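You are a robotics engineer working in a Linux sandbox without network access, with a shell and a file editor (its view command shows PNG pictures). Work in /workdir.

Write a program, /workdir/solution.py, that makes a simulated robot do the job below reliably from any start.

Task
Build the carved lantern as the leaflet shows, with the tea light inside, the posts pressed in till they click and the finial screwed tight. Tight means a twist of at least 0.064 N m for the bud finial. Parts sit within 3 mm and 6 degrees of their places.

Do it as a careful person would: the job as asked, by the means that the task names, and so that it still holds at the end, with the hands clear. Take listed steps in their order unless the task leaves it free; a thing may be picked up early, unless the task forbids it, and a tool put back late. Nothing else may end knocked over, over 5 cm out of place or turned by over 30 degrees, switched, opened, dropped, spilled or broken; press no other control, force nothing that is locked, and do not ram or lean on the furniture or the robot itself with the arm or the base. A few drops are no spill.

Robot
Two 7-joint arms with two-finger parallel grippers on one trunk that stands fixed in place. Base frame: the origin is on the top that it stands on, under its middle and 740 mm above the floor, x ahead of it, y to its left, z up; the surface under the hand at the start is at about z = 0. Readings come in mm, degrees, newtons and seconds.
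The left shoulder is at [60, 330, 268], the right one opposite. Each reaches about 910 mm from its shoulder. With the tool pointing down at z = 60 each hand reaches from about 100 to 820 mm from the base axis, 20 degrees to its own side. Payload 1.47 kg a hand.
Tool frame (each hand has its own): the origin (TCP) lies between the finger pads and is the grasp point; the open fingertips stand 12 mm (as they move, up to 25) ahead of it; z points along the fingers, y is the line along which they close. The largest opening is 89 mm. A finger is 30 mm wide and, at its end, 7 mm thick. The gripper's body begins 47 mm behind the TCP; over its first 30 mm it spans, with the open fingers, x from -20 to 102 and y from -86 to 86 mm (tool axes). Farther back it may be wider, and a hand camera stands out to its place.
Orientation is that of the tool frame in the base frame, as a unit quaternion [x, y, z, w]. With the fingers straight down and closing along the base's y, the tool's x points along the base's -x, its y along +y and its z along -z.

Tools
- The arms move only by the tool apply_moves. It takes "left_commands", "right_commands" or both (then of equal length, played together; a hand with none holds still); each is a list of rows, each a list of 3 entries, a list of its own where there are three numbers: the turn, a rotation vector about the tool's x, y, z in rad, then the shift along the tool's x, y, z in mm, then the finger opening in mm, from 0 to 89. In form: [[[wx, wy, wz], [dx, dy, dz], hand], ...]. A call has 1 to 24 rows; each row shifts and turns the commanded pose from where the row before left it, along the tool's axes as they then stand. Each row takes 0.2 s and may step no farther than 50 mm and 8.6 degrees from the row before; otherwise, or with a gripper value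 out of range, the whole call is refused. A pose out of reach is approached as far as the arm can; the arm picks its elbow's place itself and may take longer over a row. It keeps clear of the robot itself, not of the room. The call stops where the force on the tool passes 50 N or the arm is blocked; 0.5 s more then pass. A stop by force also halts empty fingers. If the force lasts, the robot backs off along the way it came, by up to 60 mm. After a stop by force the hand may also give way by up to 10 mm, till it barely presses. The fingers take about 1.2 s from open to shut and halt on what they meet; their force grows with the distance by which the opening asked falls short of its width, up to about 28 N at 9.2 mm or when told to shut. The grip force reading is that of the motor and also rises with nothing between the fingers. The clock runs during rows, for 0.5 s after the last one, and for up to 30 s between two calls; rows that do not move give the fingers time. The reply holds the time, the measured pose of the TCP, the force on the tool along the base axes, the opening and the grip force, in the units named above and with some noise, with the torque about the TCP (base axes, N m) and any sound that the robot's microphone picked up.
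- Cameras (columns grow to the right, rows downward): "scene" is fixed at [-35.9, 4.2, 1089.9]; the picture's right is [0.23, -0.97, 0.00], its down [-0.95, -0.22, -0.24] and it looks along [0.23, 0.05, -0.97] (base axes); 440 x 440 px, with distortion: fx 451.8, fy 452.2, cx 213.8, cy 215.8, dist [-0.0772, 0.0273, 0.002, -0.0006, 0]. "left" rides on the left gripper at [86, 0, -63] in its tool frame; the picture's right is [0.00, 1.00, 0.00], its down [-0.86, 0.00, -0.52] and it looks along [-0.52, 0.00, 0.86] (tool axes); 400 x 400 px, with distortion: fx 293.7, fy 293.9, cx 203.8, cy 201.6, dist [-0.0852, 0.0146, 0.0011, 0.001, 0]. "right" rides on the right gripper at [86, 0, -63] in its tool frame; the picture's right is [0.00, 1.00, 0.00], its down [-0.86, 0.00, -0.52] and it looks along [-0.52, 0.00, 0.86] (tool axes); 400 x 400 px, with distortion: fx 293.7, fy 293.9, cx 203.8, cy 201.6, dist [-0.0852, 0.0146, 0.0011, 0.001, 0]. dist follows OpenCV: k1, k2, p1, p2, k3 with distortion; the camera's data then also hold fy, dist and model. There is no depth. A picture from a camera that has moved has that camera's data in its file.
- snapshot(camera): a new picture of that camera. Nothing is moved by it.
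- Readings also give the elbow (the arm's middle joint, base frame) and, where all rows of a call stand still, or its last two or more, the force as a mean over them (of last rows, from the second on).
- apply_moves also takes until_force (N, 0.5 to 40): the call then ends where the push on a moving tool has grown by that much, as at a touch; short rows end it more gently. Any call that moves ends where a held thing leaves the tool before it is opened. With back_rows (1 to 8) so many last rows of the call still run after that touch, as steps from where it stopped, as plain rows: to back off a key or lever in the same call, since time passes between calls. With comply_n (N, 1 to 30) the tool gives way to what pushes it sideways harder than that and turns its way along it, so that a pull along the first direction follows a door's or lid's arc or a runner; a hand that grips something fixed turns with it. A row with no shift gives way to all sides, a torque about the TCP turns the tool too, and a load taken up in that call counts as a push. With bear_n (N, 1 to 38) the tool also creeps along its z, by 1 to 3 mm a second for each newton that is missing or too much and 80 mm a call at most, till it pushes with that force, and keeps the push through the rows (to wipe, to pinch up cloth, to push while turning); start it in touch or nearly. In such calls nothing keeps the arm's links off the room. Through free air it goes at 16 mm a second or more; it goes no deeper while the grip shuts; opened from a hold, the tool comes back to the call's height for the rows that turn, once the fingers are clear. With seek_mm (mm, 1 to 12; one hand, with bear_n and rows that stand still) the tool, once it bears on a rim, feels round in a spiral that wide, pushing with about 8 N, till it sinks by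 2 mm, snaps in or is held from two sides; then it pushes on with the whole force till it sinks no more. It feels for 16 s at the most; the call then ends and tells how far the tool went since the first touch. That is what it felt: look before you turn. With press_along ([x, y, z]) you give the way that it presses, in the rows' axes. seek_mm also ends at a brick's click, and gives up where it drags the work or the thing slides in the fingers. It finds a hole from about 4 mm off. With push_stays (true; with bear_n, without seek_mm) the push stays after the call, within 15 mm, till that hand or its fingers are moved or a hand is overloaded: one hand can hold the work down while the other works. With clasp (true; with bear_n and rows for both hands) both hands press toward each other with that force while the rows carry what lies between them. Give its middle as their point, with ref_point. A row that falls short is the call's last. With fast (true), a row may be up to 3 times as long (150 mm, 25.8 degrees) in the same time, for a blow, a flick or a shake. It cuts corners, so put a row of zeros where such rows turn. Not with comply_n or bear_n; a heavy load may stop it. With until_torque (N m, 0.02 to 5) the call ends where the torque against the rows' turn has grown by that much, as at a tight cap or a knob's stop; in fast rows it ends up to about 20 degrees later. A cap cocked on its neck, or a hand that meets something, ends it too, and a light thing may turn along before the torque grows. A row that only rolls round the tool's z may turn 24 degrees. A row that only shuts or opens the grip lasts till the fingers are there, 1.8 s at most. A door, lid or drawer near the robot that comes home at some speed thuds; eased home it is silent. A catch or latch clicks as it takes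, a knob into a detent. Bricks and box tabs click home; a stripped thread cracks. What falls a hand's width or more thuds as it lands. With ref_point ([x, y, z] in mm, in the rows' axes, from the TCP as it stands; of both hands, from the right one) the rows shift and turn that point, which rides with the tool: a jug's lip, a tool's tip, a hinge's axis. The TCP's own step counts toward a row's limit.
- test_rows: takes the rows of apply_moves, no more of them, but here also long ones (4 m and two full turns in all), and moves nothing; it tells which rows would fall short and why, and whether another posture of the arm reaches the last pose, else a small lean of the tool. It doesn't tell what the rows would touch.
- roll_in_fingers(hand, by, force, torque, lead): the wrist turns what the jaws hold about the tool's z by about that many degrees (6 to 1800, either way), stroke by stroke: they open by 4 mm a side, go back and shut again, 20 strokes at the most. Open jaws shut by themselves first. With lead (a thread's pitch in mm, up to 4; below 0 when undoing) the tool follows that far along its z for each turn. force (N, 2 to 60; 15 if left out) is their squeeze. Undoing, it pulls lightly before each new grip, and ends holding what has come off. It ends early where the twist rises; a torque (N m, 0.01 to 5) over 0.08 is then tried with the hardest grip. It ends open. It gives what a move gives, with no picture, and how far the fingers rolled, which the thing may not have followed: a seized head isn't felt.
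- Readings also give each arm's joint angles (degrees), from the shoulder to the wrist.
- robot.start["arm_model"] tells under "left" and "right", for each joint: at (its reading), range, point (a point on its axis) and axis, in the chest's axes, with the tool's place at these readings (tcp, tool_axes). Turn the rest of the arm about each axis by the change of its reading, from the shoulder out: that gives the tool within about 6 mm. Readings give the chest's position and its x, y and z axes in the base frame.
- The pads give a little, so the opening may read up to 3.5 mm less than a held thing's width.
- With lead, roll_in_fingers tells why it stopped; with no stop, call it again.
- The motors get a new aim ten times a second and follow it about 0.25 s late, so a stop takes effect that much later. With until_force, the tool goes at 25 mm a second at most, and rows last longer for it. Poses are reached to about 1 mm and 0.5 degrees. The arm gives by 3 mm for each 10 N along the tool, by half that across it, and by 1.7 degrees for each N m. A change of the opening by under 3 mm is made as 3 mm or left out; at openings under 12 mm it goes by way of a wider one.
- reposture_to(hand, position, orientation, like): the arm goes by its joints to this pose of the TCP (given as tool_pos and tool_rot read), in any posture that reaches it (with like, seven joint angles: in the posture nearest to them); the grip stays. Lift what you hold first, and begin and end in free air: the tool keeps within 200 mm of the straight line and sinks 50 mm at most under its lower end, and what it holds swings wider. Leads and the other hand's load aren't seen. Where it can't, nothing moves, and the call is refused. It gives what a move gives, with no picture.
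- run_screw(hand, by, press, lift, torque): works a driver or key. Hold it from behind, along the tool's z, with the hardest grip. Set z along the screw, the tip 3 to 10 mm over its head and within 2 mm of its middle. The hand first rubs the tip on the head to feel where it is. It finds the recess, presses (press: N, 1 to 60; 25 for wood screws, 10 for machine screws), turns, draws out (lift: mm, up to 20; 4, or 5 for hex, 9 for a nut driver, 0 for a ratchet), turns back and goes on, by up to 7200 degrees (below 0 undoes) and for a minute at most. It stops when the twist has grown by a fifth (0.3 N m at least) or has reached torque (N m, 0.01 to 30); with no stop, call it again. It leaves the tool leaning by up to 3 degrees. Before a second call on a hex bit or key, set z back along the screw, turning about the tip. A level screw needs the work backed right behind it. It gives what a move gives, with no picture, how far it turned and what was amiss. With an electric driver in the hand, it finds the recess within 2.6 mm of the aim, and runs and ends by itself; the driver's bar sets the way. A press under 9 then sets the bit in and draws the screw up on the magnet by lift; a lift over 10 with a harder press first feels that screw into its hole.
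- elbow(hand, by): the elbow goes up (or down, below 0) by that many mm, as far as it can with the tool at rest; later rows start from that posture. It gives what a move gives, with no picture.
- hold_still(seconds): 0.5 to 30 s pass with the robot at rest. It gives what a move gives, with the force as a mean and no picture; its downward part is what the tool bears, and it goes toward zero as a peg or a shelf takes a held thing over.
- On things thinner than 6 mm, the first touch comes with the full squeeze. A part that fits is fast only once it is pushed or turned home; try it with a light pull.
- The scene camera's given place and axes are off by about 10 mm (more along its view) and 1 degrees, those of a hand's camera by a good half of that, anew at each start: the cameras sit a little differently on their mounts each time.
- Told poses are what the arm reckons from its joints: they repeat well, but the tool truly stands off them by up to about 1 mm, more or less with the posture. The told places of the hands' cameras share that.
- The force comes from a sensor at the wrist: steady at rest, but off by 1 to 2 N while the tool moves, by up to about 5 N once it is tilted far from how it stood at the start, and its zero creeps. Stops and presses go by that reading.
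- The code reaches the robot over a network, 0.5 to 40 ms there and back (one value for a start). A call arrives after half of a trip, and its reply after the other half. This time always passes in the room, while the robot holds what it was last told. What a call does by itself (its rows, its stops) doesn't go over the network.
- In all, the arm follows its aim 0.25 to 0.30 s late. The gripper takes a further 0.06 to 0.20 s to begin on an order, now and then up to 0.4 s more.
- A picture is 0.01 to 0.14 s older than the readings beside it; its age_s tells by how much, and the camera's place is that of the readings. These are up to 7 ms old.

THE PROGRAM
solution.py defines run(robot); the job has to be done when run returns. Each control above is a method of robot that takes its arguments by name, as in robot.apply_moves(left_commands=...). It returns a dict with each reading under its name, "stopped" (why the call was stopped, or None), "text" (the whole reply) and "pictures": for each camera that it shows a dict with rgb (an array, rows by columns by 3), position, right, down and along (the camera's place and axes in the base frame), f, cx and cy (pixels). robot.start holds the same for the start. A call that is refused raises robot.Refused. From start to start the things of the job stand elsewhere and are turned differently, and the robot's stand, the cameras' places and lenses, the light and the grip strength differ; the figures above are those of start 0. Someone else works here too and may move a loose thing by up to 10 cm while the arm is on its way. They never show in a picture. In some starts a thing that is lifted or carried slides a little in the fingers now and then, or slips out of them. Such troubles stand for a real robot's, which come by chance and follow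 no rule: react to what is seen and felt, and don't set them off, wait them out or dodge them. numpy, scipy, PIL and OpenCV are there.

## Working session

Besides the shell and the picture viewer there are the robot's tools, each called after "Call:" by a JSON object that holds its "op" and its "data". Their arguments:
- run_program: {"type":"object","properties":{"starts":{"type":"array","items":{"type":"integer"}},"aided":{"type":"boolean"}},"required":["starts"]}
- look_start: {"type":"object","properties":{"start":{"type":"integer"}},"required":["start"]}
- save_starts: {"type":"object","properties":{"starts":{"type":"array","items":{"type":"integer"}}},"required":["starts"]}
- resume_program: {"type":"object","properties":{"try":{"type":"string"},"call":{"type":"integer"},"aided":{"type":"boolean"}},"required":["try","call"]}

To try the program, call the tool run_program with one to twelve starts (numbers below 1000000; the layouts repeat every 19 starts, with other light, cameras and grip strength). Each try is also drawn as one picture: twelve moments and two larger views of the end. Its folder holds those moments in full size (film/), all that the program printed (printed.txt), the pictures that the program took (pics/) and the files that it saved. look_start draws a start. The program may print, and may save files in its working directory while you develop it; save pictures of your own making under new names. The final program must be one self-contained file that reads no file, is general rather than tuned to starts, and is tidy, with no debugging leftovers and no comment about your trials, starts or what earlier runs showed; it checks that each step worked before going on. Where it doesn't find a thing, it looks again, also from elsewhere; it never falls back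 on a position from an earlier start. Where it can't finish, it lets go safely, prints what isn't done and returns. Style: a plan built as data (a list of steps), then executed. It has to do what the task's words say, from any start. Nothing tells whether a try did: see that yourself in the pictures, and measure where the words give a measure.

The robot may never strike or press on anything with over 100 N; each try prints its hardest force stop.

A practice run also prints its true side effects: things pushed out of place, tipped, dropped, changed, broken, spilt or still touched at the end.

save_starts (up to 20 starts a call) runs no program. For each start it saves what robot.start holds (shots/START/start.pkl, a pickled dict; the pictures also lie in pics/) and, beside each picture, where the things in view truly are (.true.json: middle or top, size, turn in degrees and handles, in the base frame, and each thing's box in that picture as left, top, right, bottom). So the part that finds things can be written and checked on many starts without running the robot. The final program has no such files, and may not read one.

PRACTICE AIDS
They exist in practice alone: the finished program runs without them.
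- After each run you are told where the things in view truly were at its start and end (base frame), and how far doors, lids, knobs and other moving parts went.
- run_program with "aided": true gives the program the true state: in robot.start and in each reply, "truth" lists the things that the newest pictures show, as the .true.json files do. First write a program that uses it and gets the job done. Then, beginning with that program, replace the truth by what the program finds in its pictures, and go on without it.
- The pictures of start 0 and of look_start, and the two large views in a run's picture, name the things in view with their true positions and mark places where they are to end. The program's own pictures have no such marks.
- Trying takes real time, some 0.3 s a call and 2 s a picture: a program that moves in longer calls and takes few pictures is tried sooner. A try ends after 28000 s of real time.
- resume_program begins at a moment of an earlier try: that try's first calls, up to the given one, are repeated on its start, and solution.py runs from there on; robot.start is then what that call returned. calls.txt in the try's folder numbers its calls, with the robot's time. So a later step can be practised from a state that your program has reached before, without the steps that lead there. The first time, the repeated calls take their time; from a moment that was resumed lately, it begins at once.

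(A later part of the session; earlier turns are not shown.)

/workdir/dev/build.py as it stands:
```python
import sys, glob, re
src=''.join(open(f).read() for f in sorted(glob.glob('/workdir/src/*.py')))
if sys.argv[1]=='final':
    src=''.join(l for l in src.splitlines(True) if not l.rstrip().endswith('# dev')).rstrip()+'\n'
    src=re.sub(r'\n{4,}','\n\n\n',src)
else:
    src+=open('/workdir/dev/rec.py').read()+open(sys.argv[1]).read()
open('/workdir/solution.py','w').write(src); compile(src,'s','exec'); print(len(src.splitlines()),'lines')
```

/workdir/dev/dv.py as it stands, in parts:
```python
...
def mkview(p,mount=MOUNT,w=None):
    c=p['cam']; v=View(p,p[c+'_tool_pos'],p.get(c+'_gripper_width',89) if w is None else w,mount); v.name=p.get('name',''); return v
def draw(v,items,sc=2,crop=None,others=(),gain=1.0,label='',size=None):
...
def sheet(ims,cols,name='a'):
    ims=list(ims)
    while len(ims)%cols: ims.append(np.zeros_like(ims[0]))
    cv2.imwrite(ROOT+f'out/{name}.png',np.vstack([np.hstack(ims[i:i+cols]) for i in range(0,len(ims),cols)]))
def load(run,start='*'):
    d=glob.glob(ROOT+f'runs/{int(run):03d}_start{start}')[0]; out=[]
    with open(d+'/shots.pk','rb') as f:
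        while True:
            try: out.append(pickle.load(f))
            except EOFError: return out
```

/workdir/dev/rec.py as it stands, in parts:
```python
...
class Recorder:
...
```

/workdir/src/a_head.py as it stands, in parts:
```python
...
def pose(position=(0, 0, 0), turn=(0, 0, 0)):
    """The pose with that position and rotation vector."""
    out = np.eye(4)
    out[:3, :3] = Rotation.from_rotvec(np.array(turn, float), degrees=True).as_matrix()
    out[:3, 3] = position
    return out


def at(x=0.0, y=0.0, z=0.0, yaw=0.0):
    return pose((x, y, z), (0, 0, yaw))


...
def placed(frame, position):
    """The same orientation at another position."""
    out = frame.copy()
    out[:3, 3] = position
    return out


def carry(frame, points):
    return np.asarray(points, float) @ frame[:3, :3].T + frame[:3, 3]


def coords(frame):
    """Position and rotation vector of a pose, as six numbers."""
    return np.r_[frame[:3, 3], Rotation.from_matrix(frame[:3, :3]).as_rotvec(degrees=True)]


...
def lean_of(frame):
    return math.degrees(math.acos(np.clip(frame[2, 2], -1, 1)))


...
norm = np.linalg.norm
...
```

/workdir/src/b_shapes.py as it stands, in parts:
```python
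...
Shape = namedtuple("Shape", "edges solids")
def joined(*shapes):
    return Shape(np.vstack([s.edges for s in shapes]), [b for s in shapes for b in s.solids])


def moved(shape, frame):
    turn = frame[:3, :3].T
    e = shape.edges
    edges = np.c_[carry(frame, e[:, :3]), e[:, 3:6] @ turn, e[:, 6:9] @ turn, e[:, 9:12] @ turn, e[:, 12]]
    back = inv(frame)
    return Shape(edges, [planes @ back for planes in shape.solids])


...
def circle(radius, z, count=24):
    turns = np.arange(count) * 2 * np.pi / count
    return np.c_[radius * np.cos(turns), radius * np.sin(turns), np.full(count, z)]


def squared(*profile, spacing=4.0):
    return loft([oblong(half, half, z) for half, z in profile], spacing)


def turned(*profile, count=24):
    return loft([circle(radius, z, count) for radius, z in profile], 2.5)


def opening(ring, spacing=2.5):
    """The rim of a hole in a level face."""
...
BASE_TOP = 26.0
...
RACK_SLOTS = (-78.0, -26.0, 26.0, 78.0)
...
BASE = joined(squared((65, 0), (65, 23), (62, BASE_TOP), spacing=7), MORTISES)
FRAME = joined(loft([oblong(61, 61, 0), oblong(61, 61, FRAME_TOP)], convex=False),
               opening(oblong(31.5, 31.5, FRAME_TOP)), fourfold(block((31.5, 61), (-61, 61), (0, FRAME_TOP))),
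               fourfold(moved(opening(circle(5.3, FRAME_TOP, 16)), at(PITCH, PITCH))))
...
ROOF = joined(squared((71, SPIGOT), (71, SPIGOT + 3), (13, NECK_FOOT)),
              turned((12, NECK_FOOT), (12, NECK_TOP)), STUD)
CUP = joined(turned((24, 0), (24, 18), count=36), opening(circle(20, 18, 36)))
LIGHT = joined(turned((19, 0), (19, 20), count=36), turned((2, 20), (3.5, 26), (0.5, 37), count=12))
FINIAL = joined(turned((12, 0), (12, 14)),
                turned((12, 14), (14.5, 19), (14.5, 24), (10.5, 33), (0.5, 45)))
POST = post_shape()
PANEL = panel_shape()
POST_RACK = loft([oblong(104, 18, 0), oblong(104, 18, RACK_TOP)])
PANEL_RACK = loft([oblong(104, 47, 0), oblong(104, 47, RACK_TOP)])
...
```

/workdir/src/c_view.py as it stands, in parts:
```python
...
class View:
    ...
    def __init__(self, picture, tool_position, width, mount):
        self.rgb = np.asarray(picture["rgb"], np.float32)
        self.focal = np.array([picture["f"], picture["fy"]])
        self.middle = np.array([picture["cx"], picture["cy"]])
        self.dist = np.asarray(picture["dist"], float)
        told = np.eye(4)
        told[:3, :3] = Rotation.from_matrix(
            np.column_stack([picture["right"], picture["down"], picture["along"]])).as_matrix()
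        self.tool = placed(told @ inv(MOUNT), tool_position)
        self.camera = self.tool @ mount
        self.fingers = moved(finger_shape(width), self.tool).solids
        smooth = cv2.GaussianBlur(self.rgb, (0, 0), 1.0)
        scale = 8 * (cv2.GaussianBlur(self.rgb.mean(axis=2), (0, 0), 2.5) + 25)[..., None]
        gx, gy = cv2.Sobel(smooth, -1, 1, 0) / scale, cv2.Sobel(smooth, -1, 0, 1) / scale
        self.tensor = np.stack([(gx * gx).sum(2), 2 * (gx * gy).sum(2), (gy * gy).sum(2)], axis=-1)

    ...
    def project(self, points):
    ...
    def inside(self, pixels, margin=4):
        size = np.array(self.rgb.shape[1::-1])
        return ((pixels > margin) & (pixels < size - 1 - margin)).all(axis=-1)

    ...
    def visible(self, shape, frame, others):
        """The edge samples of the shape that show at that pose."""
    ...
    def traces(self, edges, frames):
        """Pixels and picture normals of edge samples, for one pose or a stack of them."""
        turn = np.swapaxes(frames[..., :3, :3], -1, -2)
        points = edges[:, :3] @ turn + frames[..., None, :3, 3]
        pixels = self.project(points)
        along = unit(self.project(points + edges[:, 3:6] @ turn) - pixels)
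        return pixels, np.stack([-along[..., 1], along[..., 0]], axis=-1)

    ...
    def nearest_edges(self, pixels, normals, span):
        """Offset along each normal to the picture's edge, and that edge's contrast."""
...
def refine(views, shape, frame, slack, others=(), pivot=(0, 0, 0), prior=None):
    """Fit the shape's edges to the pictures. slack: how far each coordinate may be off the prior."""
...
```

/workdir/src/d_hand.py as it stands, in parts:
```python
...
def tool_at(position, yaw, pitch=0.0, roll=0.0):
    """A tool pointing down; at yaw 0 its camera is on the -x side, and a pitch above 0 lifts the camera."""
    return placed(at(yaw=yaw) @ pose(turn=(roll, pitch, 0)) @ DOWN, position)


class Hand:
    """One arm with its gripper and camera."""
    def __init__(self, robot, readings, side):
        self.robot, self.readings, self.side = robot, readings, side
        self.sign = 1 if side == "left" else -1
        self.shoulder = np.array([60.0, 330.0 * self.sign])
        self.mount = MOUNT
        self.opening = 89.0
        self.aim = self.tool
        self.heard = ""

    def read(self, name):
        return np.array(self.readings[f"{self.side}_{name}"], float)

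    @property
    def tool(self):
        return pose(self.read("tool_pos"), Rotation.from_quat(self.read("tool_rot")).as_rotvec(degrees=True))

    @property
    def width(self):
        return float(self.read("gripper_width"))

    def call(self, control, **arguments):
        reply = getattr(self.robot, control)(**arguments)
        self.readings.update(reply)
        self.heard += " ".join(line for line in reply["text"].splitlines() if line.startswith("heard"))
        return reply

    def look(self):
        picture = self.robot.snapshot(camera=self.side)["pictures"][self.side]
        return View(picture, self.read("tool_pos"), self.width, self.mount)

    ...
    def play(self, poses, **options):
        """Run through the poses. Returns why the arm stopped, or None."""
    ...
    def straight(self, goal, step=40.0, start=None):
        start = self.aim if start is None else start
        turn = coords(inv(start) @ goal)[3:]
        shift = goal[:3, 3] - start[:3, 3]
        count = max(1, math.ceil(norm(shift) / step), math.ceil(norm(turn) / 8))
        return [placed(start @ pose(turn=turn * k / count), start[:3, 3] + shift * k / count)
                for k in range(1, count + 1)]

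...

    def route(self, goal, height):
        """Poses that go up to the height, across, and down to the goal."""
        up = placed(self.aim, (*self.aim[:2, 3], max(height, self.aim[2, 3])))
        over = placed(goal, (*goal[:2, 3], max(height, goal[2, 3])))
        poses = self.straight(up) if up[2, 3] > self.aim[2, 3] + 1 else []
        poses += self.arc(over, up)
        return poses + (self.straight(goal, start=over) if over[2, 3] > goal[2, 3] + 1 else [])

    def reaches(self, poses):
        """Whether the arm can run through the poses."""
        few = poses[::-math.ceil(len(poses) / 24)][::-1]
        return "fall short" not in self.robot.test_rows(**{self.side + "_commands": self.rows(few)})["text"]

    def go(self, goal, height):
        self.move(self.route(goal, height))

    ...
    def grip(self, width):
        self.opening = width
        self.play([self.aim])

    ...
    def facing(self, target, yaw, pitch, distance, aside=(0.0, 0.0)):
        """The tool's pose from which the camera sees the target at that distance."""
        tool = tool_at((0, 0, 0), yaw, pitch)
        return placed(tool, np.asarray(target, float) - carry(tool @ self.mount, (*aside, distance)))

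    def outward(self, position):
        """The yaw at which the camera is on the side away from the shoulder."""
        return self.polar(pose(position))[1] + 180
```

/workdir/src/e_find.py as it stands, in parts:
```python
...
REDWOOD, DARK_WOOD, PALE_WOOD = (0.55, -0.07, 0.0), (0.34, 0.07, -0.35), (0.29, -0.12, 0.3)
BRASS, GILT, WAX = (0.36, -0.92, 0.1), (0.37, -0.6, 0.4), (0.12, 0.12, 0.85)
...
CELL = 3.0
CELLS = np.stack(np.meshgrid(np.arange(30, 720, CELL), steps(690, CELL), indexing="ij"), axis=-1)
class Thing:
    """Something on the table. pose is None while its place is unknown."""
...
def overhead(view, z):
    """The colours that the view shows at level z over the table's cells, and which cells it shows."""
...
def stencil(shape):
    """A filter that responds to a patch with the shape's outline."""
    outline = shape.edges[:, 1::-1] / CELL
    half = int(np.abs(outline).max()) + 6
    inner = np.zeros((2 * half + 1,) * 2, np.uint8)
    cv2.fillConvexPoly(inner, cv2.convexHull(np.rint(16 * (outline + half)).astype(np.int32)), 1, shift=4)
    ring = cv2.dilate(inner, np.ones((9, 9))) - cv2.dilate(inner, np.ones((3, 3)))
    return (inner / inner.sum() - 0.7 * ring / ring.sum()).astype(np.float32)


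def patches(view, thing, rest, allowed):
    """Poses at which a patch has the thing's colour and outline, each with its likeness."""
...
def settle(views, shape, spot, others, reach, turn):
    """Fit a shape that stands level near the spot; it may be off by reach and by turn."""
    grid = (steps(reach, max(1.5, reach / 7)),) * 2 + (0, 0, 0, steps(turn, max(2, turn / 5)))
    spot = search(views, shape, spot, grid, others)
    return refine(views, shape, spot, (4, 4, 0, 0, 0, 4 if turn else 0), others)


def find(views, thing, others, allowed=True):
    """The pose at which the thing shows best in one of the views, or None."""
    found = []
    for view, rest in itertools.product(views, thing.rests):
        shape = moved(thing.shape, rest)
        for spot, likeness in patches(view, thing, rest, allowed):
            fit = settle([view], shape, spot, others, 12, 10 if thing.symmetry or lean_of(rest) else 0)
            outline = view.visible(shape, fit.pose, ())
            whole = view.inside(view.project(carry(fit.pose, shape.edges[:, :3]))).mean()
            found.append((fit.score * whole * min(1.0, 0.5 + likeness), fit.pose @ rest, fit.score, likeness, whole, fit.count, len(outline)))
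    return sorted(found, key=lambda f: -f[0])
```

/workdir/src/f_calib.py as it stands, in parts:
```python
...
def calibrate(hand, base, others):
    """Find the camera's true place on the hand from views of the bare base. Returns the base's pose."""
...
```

```bash
cd /workdir; python3 - <<'E'
s=open('src/e_find.py').read()
i=s.index('def find(views')
s=s[:i]+'''def find(views, thing, others, allowed=True):
    """The pose at which the views agree best that the thing lies, or None."""
    poses, scores = [], []
    for view, rest in itertools.product(views, thing.rests):
        shape = moved(thing.shape, rest)
        for spot, likeness in patches(view, thing, rest, allowed):
            fit = settle([view], shape, spot, others, 12, 10 if thing.symmetry or lean_of(rest) else 0)
            shown = view.inside(view.project(carry(fit.pose, shape.edges[:, :3]))).mean()
            poses.append(fit.pose @ rest)
            scores.append(fit.score * shown * min(1.0, 0.4 + likeness) * (fit.count > 15))
    if max(scores, default=0) < 0.5:
        return None
    poses, scores = np.array(poses), np.array(scores)
    alike = (norm(poses[:, None, :3, 3] - poses[:, :3, 3], axis=2) < 25) & (poses[:, :3, 2] @ poses[:, :3, 2].T > 0.9)
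    votes = (alike @ scores ** 4 + scores ** 4) * (scores >= 0.5)
    print("find", thing.name, coords(poses[votes.argmax()]), scores[votes.argmax()].round(2), votes.max().round(2), (votes * ~alike[votes.argmax()]).max().round(2))  # dev
    return poses[votes.argmax()]


def backdrop(views):
    """For each of the table's columns of cells, the x at which the leaflets that lean at the back begin."""
    white, other = np.zeros((2, *CELLS.shape[:2]), bool)
    for view in views:
        colours, seen = overhead(view, 0)
        pale = (norm(colours[..., :2] - WAX[:2], axis=2) < 0.2) & (colours[..., 2] > 0.35)
        pale = cv2.morphologyEx(pale.astype(np.uint8), cv2.MORPH_CLOSE, np.ones((3, 5))) > 0
        white |= seen & pale
        other |= seen & ~cv2.dilate(pale.astype(np.uint8), np.ones((5, 3))).astype(bool)
    sheets = cv2.morphologyEx((white & ~other & (CELLS[..., 0] > 300)).astype(np.uint8), cv2.MORPH_OPEN, np.ones((1, 21)))
    sheets = cv2.dilate(sheets, np.ones((1, 15)))
    return np.where(sheets, CELLS[..., 0], CELLS[-1, 0, 0]).min(axis=0)
'''
s=s.replace("outline = shape.edges[:, 1::-1] / CELL","outline = shape.edges[:, 1::-1] / CELL")
open('src/e_find.py','w').write(s)

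s=open('src/c_view.py').read()
s=s.replace("""        self.camera = self.tool @ mount
""","""        self.mount = mount
""").replace("""    @property
    def eye(self):""","""    @property
    def camera(self):
        return self.tool @ self.mount

    @property
    def eye(self):""")
open('src/c_view.py','w').write(s)

s=open('src/d_hand.py').read()
s=s.replace('''    def route(self, goal, height):
        """Poses that go up to the height, across, and down to the goal."""
        up = placed(self.aim, (*self.aim[:2, 3], max(height, self.aim[2, 3])))
        over = placed(goal, (*goal[:2, 3], max(height, goal[2, 3])))
        poses = self.straight(up) if up[2, 3] > self.aim[2, 3] + 1 else []
''','''    def route(self, goal, height, start=None):
        """Poses that go up to the height, across, and down to the goal."""
        start = self.aim if start is None else start
        up = placed(start, (*start[:2, 3], max(height, start[2, 3])))
        over = placed(goal, (*goal[:2, 3], max(height, goal[2, 3])))
        poses = self.straight(up, start=start) if up[2, 3] > start[2, 3] + 1 else []
''')
s=s.replace('''        self.heard = ""
''','''        self.heard = ""
        self.load = None                # the thing that it holds
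        self.held = None                # that thing's pose in the tool frame
''',1)
open('src/d_hand.py','w').write(s)
E
cat > src/g_bench.py <<'E'


# ---------------------------------------------------------------- the table with all that is on it

SURVEY_SPOTS = ((200, 10, 50), (400, 90, 0), (400, 360, 0), (260, 520, 0))      # x, y and wrist turn, left hand
SURVEY_HEIGHT = 470.0
HIGH = 330.0            # a tool at this height passes over everything
LEAFLET_TOP, LEAFLET_SLOPE = 275.0, 0.5


def racked(rack, part, z):
    return joined(rack, *[moved(part, at(slot, 0, z)) for slot in RACK_SLOTS])


class Bench:
    """The hands, the things of the job and what is known of their places."""

    def __init__(self, robot):
        readings = dict(robot.start)
        self.hands = [Hand(robot, readings, side) for side in ("left", "right")]
        self.base = Thing("base", joined(BASE, opening(circle(24.5, BASE_TOP, 36))), REDWOOD)
        self.cup = Thing("cup", CUP, BRASS, 0)
        self.light = Thing("tea light", LIGHT, WAX, 0)
        self.frame = Thing("top frame", FRAME, REDWOOD)
        self.roof = Thing("roof", ROOF, DARK_WOOD)
        self.finial = Thing("finial", FINIAL, GILT, 0, (pose((22.5, 0, 14.5), (0, -90, 0)),))
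        self.posts = [Thing(f"post {k}", POST, REDWOOD) for k in (1, 2, 3, 4)]
        self.panels = [Thing(f"panel {k}", PANEL, PALE_WOOD, 180) for k in (1, 2, 3, 4)]
        self.post_rack = Thing("post rack", racked(POST_RACK, POST, 6), PALE_WOOD, 180)
        self.panel_rack = Thing("panel rack", racked(PANEL_RACK, PANEL, 4), PALE_WOOD, 180)
        self.things = [self.base, self.frame, self.roof, self.panel_rack, self.post_rack, self.cup, self.light,
                       self.finial, *self.posts, *self.panels]
        self.leaflets = np.full(CELLS.shape[1], CELLS[-1, 0, 0])

    def solids(self, *but):
        """The bodies of all things whose places are known, but those named."""
        return [body for thing in self.things if thing.pose is not None and thing not in but
                for body in moved(thing.shape, thing.pose).solids]

    def park(self, hand):
        spot = (250, 560 * hand.sign, HIGH)
        if norm(hand.aim[:3, 3] - spot) > 10:
            hand.go(tool_at(spot, hand.outward(spot)), HIGH)

    def use(self, hand):
        """Make room for this hand."""
        self.park(self.hands[hand is self.hands[0]])

    def overview(self, spots):
        """Pictures straight down on the table, by each hand on its own side."""
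        views = []
        for hand in sorted(self.hands, key=lambda h: h.sign * h.aim[1, 3]):
            self.use(hand)
            outside = hand.sign * hand.aim[1, 3] > 400
            for x, y, twist in spots[::-1 if outside else 1]:
                spot = (x, y * hand.sign, 0)
                tool = hand.facing(spot, hand.outward(spot) + twist * hand.sign, 31, SURVEY_HEIGHT)
                if hand.reaches(hand.route(tool, HIGH)):
                    hand.go(tool, HIGH)
                    views.append((hand, hand.look()))
        return views

    def survey(self):
        shots = self.overview(SURVEY_SPOTS)
        views = [view for _, view in shots]
        for thing in self.things[:5]:
            thing.pose = find(views, thing, ())
        for hand in sorted(self.hands, key=lambda h: h.sign * h.aim[1, 3]):
            self.use(hand)
            self.base.pose = calibrate(hand, self.base.pose, self.solids(self.base))
        for hand, view in shots:
            view.mount = hand.mount
        self.leaflets = backdrop(views)
        for thing in self.things[1:8]:
            thing.pose = find(views, thing, self.solids(thing))
        for rack, shape, parts, z in ((self.post_rack, POST_RACK, self.posts, 6), (self.panel_rack, PANEL_RACK, self.panels, 4)):
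            rack.pose = settle(views, rack.shape, rack.pose, self.solids(rack), 3, 2).pose
            rack.shape = shape
            for part, slot in zip(parts, RACK_SLOTS):
                part.pose = rack.pose @ at(slot, 0, z)
E
cat >> dev/rec.py <<'E'

def _state(b):
    return dict(things={t.name:(t.pose,t.seat,t.shape if 'rack' in t.name else None) for t in b.things},leaflets=b.leaflets,readings={k:v for k,v in b.hands[0].readings.items() if k not in ('pictures','truth')},
        hands=[dict(mount=h.mount,aim=h.aim,opening=h.opening,held=h.held,load=h.load and h.load.name) for h in b.hands])
def save_state(robot,b,tag):
    st=_state(b); st['things']={k:(p,s,None if sh is None else tuple(sh)) for k,(p,s,sh) in st['things'].items()}
    _pickle.dump(st,open(f'state_{robot._n}.pk','wb')); print(f'== state {robot._n} {tag}'); print(f'== state {robot._n} {tag}',file=robot._log)
def load_state(robot,b,run,call):
    import glob
    st=_pickle.load(open(glob.glob(f'/workdir/runs/{run}/state_{call}.pk')[0],'rb')); robot._n=call
    for t in b.things:
        t.pose,t.seat,sh=st['things'][t.name]
        if sh is not None: t.shape=Shape(*sh)
    b.leaflets=st['leaflets']; b.hands[0].readings.update(st['readings']); robot._last.update(st['readings'])
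    for h,d in zip(b.hands,st['hands']):
        h.__dict__.update(d); h.load=next((t for t in b.things if t.name==d['load']),None)
E
cat > dev/x3.py <<'E'
def run(robot):
    robot=Recorder(robot); b=Bench(robot); L,R=b.hands; robot.hands={'left':L,'right':R}
    b.survey(); b.use(L); L.play([L.aim]); save_state(robot,b,'surveyed')
    for t in b.things: print(t.name,coords(t.pose))
    print(b.leaflets[::12])
    def shot(h,p,tw,pitch,d,tag,aside=(0,0)):
        T=h.facing(p,h.outward(p)+tw,pitch,d,aside); robot.tag=tag
        if h.reaches(h.route(T,200)): h.go(T,200); h.look()
        else: print('skip',tag)
    p=carry(b.finial.pose,(0,0,22))
    for tw,pi in ((0,31),(60,10),(-90,0),(120,0)): shot(L,p,tw,pi,140,'finial',(0,-25))
    p=carry(b.roof.pose,(0,0,45))
    for tw,pi in ((0,31),(60,-15),(130,-20),(0,-20)): shot(L,p,tw,pi,190,'roof',(0,-20))
    shot(L,carry(b.cup.pose,(0,0,10)),-20,0,200,'cup',(0,-40))
    # side views of the left gripper
    L.go(tool_at((330,120,300),180),330)
    for w in (89,30):
        L.grip(w); p=(330,120,360)
        for yaw,pi in ((-100,-50),(-30,-50)):
            T=R.facing(p,yaw+180,pi,330); robot.tag=f'side {w}'
            if R.reaches(R.route(T,330)): R.go(T,330); R.look()
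            else: print('skip side',yaw)
E
python3 dev/build.py dev/x3.py
```

```text
879 lines
```

Call:
{"op": "run_program", "data": {"starts": [26], "aided": true}}

```text
start 26: the program ran to its end; ended at 159 s after 119 calls; force stops 0; side effects: none; picture: runs/011_start26/film.png
truly, at the start (base frame, mm): lantern base middle [244.0, 18.0, 13.0], turned -91.0 degrees; brass candle cup middle [411.0, 61.0, 9.0], turned 94.0 degrees; battery tea light middle [433.0, -9.0, 19.0], turned 100.0 degrees; pierced panel middle [231.0, -140.0, 57.0], turned -90.0 degrees; pierced panel middle [283.0, -140.0, 57.0], turned -90.0 degrees; pierced panel middle [335.0, -140.0, 57.0], turned -90.0 degrees; pierced panel middle [387.0, -140.0, 57.0], turned -90.0 degrees; top frame middle [272.0, -317.0, 7.0], turned 17.0 degrees; lantern roof middle [277.0, 316.0, 39.0], turned 139.0 degrees; grooved post middle [231.0, 160.0, 74.0], turned -90.0 degrees; grooved post middle [283.0, 160.0, 74.0], turned -90.0 degrees; grooved post middle [335.0, 160.0, 74.0], turned -90.0 degrees; grooved post middle [387.0, 160.0, 74.0], turned -90.0 degrees; bud finial middle [433.0, 254.0, 15.0], turned -38.0 degrees; carved lantern leaflet middle [583.0, 20.0, 133.0], turned -90.0 degrees; round petal middle [419.0, 488.0, 10.0], turned 89.0 degrees
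truly, at the end (base frame, mm): lantern base middle [244.0, 18.0, 13.0], turned -91.0 degrees; brass candle cup middle [411.0, 61.0, 9.0], turned 94.0 degrees; battery tea light middle [433.0, -9.0, 19.0], turned 100.0 degrees; pierced panel middle [231.0, -140.0, 57.0], turned -90.0 degrees; pierced panel middle [283.0, -140.0, 57.0], turned -90.0 degrees; pierced panel middle [335.0, -140.0, 57.0], turned -90.0 degrees; pierced panel middle [387.0, -140.0, 57.0], turned -90.0 degrees; top frame middle [272.0, -317.0, 7.0], turned 17.0 degrees; lantern roof middle [277.0, 316.0, 39.0], turned 139.0 degrees; grooved post middle [231.0, 160.0, 74.0], turned -90.0 degrees; grooved post middle [283.0, 160.0, 74.0], turned -90.0 degrees; grooved post middle [335.0, 160.0, 74.0], turned -90.0 degrees; grooved post middle [387.0, 160.0, 74.0], turned -90.0 degrees; bud finial middle [433.0, 254.0, 15.0], turned -38.0 degrees; carved lantern leaflet middle [583.0, 20.0, 133.0], turned -90.0 degrees
   0.     0.     0.    88.93] 0.5661028924794151
calib right True [-0.06 -2.12  8.03  0.27  0.34  0.09] [242.4   15.81   0.     0.     0.    88.74] 0.658105837379209
calib right True [-2.84 -1.53  8.15  0.22  0.39  0.15] [243.73  18.15   0.     0.     0.    88.72] 0.7475882802811952
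calib right True [-2.69 -1.53  8.15  0.23  0.4   0.23] [243.55  17.93   0.     0.     0.    88.65] 0.8142799431044959
calib right True [-2.83 -1.54  8.24  0.24  0.39  0.28] [243.67  18.05   0.     0.     0.    88.62] 0.8751744603009325
calib right True [-3.01 -1.74  8.18  0.22  0.43  0.22] [243.77  18.04   0.     0.     0.    88.68] 0.8549462879073835
calib right True [-3.15 -1.72  8.19  0.22  0.47  0.23] [243.73  17.99   0.     0.     0.    88.65] 0.7433351226264899
calib right True [-3.01 -1.6   8.17  0.24  0.44  0.23] [243.71  17.96   0.     0.     0.    88.66] 0.7905576113962213
find top frame [ 271.   -316.81    0.      0.      0.     17.07] 0.98 2.6 0.0
find roof [276.88 315.54   0.     0.     0.    49.07] 0.87 1.62 0.0
find panel rack [ 308.51 -140.37    0.      0.      0.     -0.11] 0.83 1.73 0.47
find post rack [308.75 159.59   0.     0.     0.     0.12] 0.71 0.99 0.0
find cup [411.12  60.62   0.     0.     0.     0.  ] 0.98 3.81 0.0
find tea light [432.83  -8.73   0.     0.     0.     0.  ] 0.95 3.5 0.0
find finial [450.87 239.05  14.5  -30.37 -86.23 -30.37] 0.9 2.66 0.0
== state 81 surveyed
base [243.71  17.96   0.     0.     0.    88.66]
top frame [ 271.   -316.81    0.      0.      0.     17.07]
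roof [276.88 315.54   0.     0.     0.    49.07]
panel rack [ 308.81 -140.1     0.      0.      0.      0.18]
post rack [308.77 159.67   0.     0.     0.     0.07]
cup [411.12  60.62   0.     0.     0.     0.  ]
tea light [432.83  -8.73   0.     0.     0.     0.  ]
finial [450.87 239.05  14.5  -30.37 -86.23 -30.37]
post 1 [230.77 159.58   6.     0.     0.     0.07]
post 2 [282.77 159.64   6.     0.     0.     0.07]
post 3 [334.77 159.7    6.     0.     0.     0.07]
post 4 [386.77 159.77   6.     0.     0.     0.07]
panel 1 [ 230.81 -140.34    4.      0.      0.      0.18]
panel 2 [ 282.81 -140.18    4.      0.      0.      0.18]
panel 3 [ 334.81 -140.01    4.      0.      0.      0.18]
panel 4 [ 386.81 -139.85    4.      0.      0.      0.18]
[363. 363. 699. 699. 699. 699. 699. 699. 699. 699. 699. 699. 693. 693. 486. 486. 486. 486. 486. 486. 486. 486. 486. 486. 486. 486. 486. 699. 699. 699. 699. 699. 699. 699. 699. 486. 486. 486. 486.]
skip roof
skip side -30
skip side -30
```

```bash
cd /workdir
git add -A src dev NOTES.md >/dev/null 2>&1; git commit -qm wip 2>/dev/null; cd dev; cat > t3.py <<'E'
from dv import *
P=load(11,26); print([(i,p['name']) for i,p in enumerate(P)][22:])
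ims=[]
fin=pose((450.87,239.05,14.5),(-30.37,-86.23,-30.37)); roof=at(276.88,315.54,0,49.07)
V=[mkview(p,p['mount']) for p in P]
F=[v for v in V if 'finial' in v.name]; f=refine(F,FINIAL,fin,(3,3,3,5,5,0),pivot=(0,0,22)); print(coords(f.pose),lean_of(f.pose),f.score)
ims+=[draw(v,[(FINIAL,f.pose)],crop=400) for v in F]
F=[v for v in V if 'roof' in v.name]; f=refine(F,ROOF,roof,(3,3,0,0,0,2)); print(coords(f.pose),f.score)
ims+=[draw(v,[(ROOF,f.pose)],crop=400,gain=1.5) for v in F]
ims+=[draw(v,[(CUP,at(411.12,60.62)),(LIGHT,at(432.83,-8.73))],crop=400) for v in V if 'cup' in v.name]
sheet(ims,4)
E
python3 t3.py
```

```text
[(22, 'c75 '), (23, 'c78 '), (24, 'c84 finial'), (25, 'c87 finial'), (26, 'c91 finial'), (27, 'c95 finial'), (28, 'c99 roof'), (29, 'c102 roof'), (30, 'c105 roof'), (31, 'c108 cup'), (32, 'c113 side 89'), (33, 'c118 side 30')]
[451.48 239.03  14.87 -29.73 -86.02 -29.92] 89.63779373983466 0.5031847133757962
[277.15 315.19   0.     0.     0.    48.76] 0.5645371577574967
```

View /workdir/out/a.png

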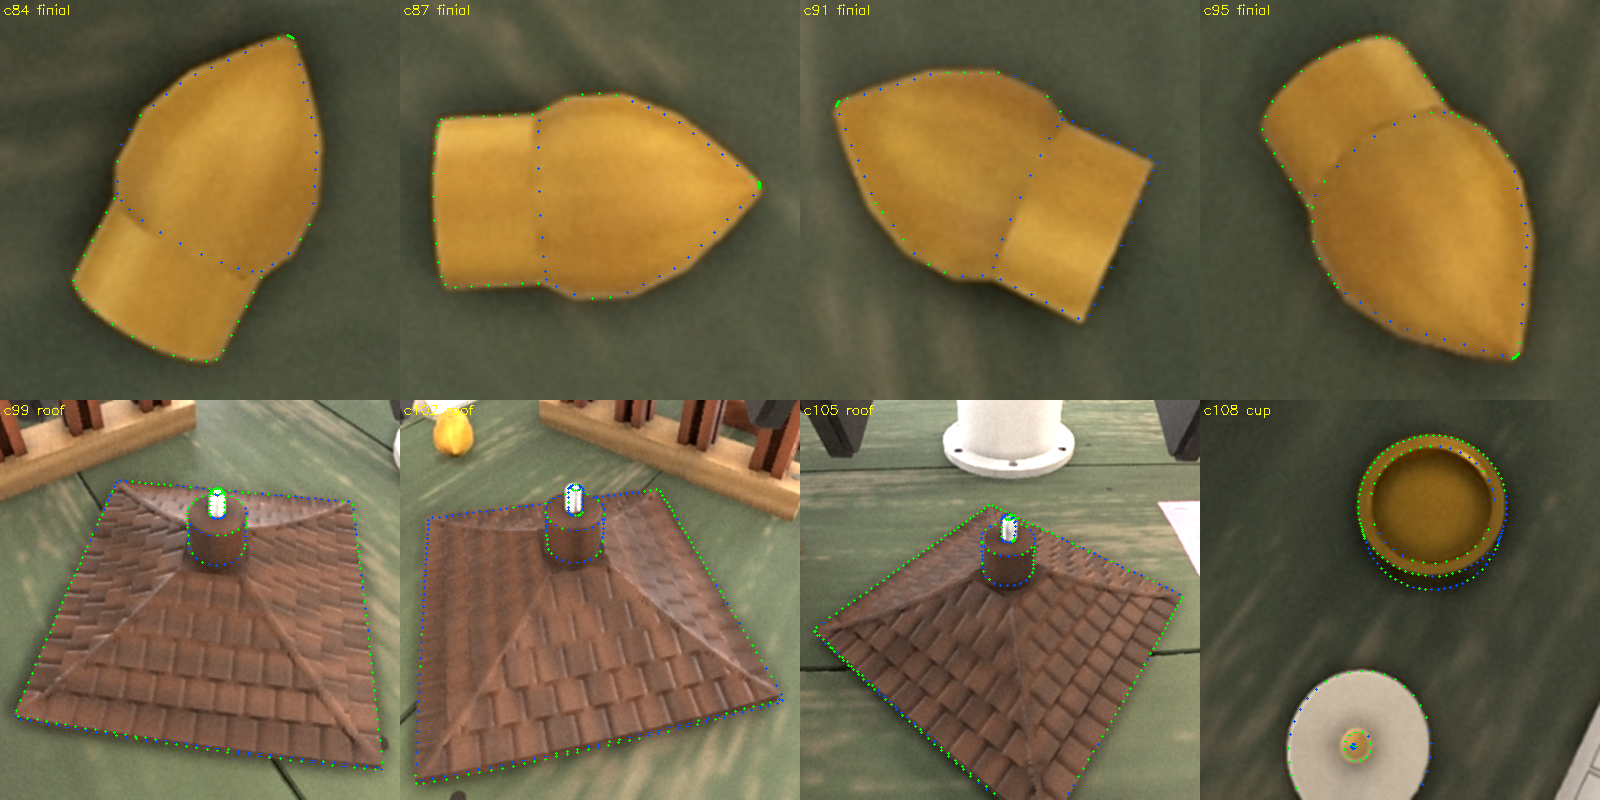

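```bash
cd /workdir/dev; cat > shapefit.py <<'E'
from dv import *
def shapefit(views,build,p0,T,slack,pivot=(0,0,0),others=(),rounds=3,step=0.4):
    p=np.array(p0,float)
    def cost(p,T):
        sh=build(*p); c=[]
        for v in views:
            e=v.visible(sh,T,others)
            if len(e): px,n=v.traces(e,T); g,k=v.nearest_edges(px,n,3); c.append(np.where(k>0.06,np.minimum(np.abs(g),1.5),1.0))
        return np.concatenate(c).mean()
    for r in range(rounds):
        T=refine(views,build(*p),T,slack,others,pivot).pose; best=cost(p,T)
        for i in range(len(p)):
            for s in (step,-step):
                while True:
                    q=p.copy(); q[i]+=s; c=cost(q,T)
                    if c<best-1e-4: p,best=q,c
                    else: break
        step*=0.7
    f=refine(views,build(*p),T,slack,others,pivot); print(p,round(best,3),coords(f.pose),round(f.score,2)); return build(*p),f.pose
if __name__=='__main__':
    P=load(11,26); V=[mkview(p,p['mount']) for p in P]
    fin=pose((450.87,239.05,14.5),(-30.37,-86.23,-30.37)); roof=at(276.88,315.54,0,49.07)
    F=[v for v in V if 'finial' in v.name]
    sh,T=shapefit(F,lambda rn,a,b,c,d,e,L: joined(turned((rn,0),(rn,14)),turned((a,14),(b,19),(c,25),(d,32),(e,38),(0.5,L))),(12,12,14.5,14.5,11.5,7.5,45),fin,(3,3,3,5,5,0),(0,0,22),rounds=4)
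    ims=[draw(v,[(sh,T)],crop=400) for v in F]
    F=[v for v in V if 'roof' in v.name]
    sh,T=shapefit(F,lambda h,z0,z1,rn,zf,zt,rs,zs: joined(squared((h,z0),(h,z1),(h-12,z1+4)),turned((rn,zf),(rn,zt)),turned((rs,zt),(rs,zs-1.5),(rs-1,zs),count=16)),(71,8,13,12,42,65,3,77),roof,(3,3,0,0,0,2),rounds=4)
    ims+=[draw(v,[(sh,T)],crop=400,gain=1.5) for v in F]
    ims+=[draw(v,[],1) for v in V if 'cup' in v.name]
    S=[(v,p) for v,p in zip(V,P) if 'side' in v.name]; big=[]
    for v,p in S:
        Lt=pose(p['left_tool_pos'],Rotation.from_quat(p['left_tool_rot']).as_rotvec(degrees=True)); w=p['left_gripper_width']
        im=cv2.resize(np.clip(v.rgb[:,:,::-1]*1.6,0,255).astype(np.uint8),(800,800),interpolation=cv2.INTER_CUBIC)
        for y in range(-100,101,20):
            for z in range(-180,41,20):
                q=v.project(carry(Lt,[(0,y,z)]))[0]*2+.5; cv2.circle(im,tuple(int(t) for t in q),3 if y==0 or z==0 else 1,(0,255,0),-1)
        big.append(im[::-1,::-1])
    sheet(ims,4); sheet(big,2,'b')
E
python3 shapefit.py
```

```text
[12.14 12.8  14.5  14.5  11.96  7.9  45.  ] 0.488 [451.45 239.01  14.35 -29.63 -85.42 -30.13] 0.76
[71.68  7.27 12.92 11.53 43.43 66.    3.   77.16] 0.708 [277.5  315.74   0.     0.     0.    49.21] 0.66
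```

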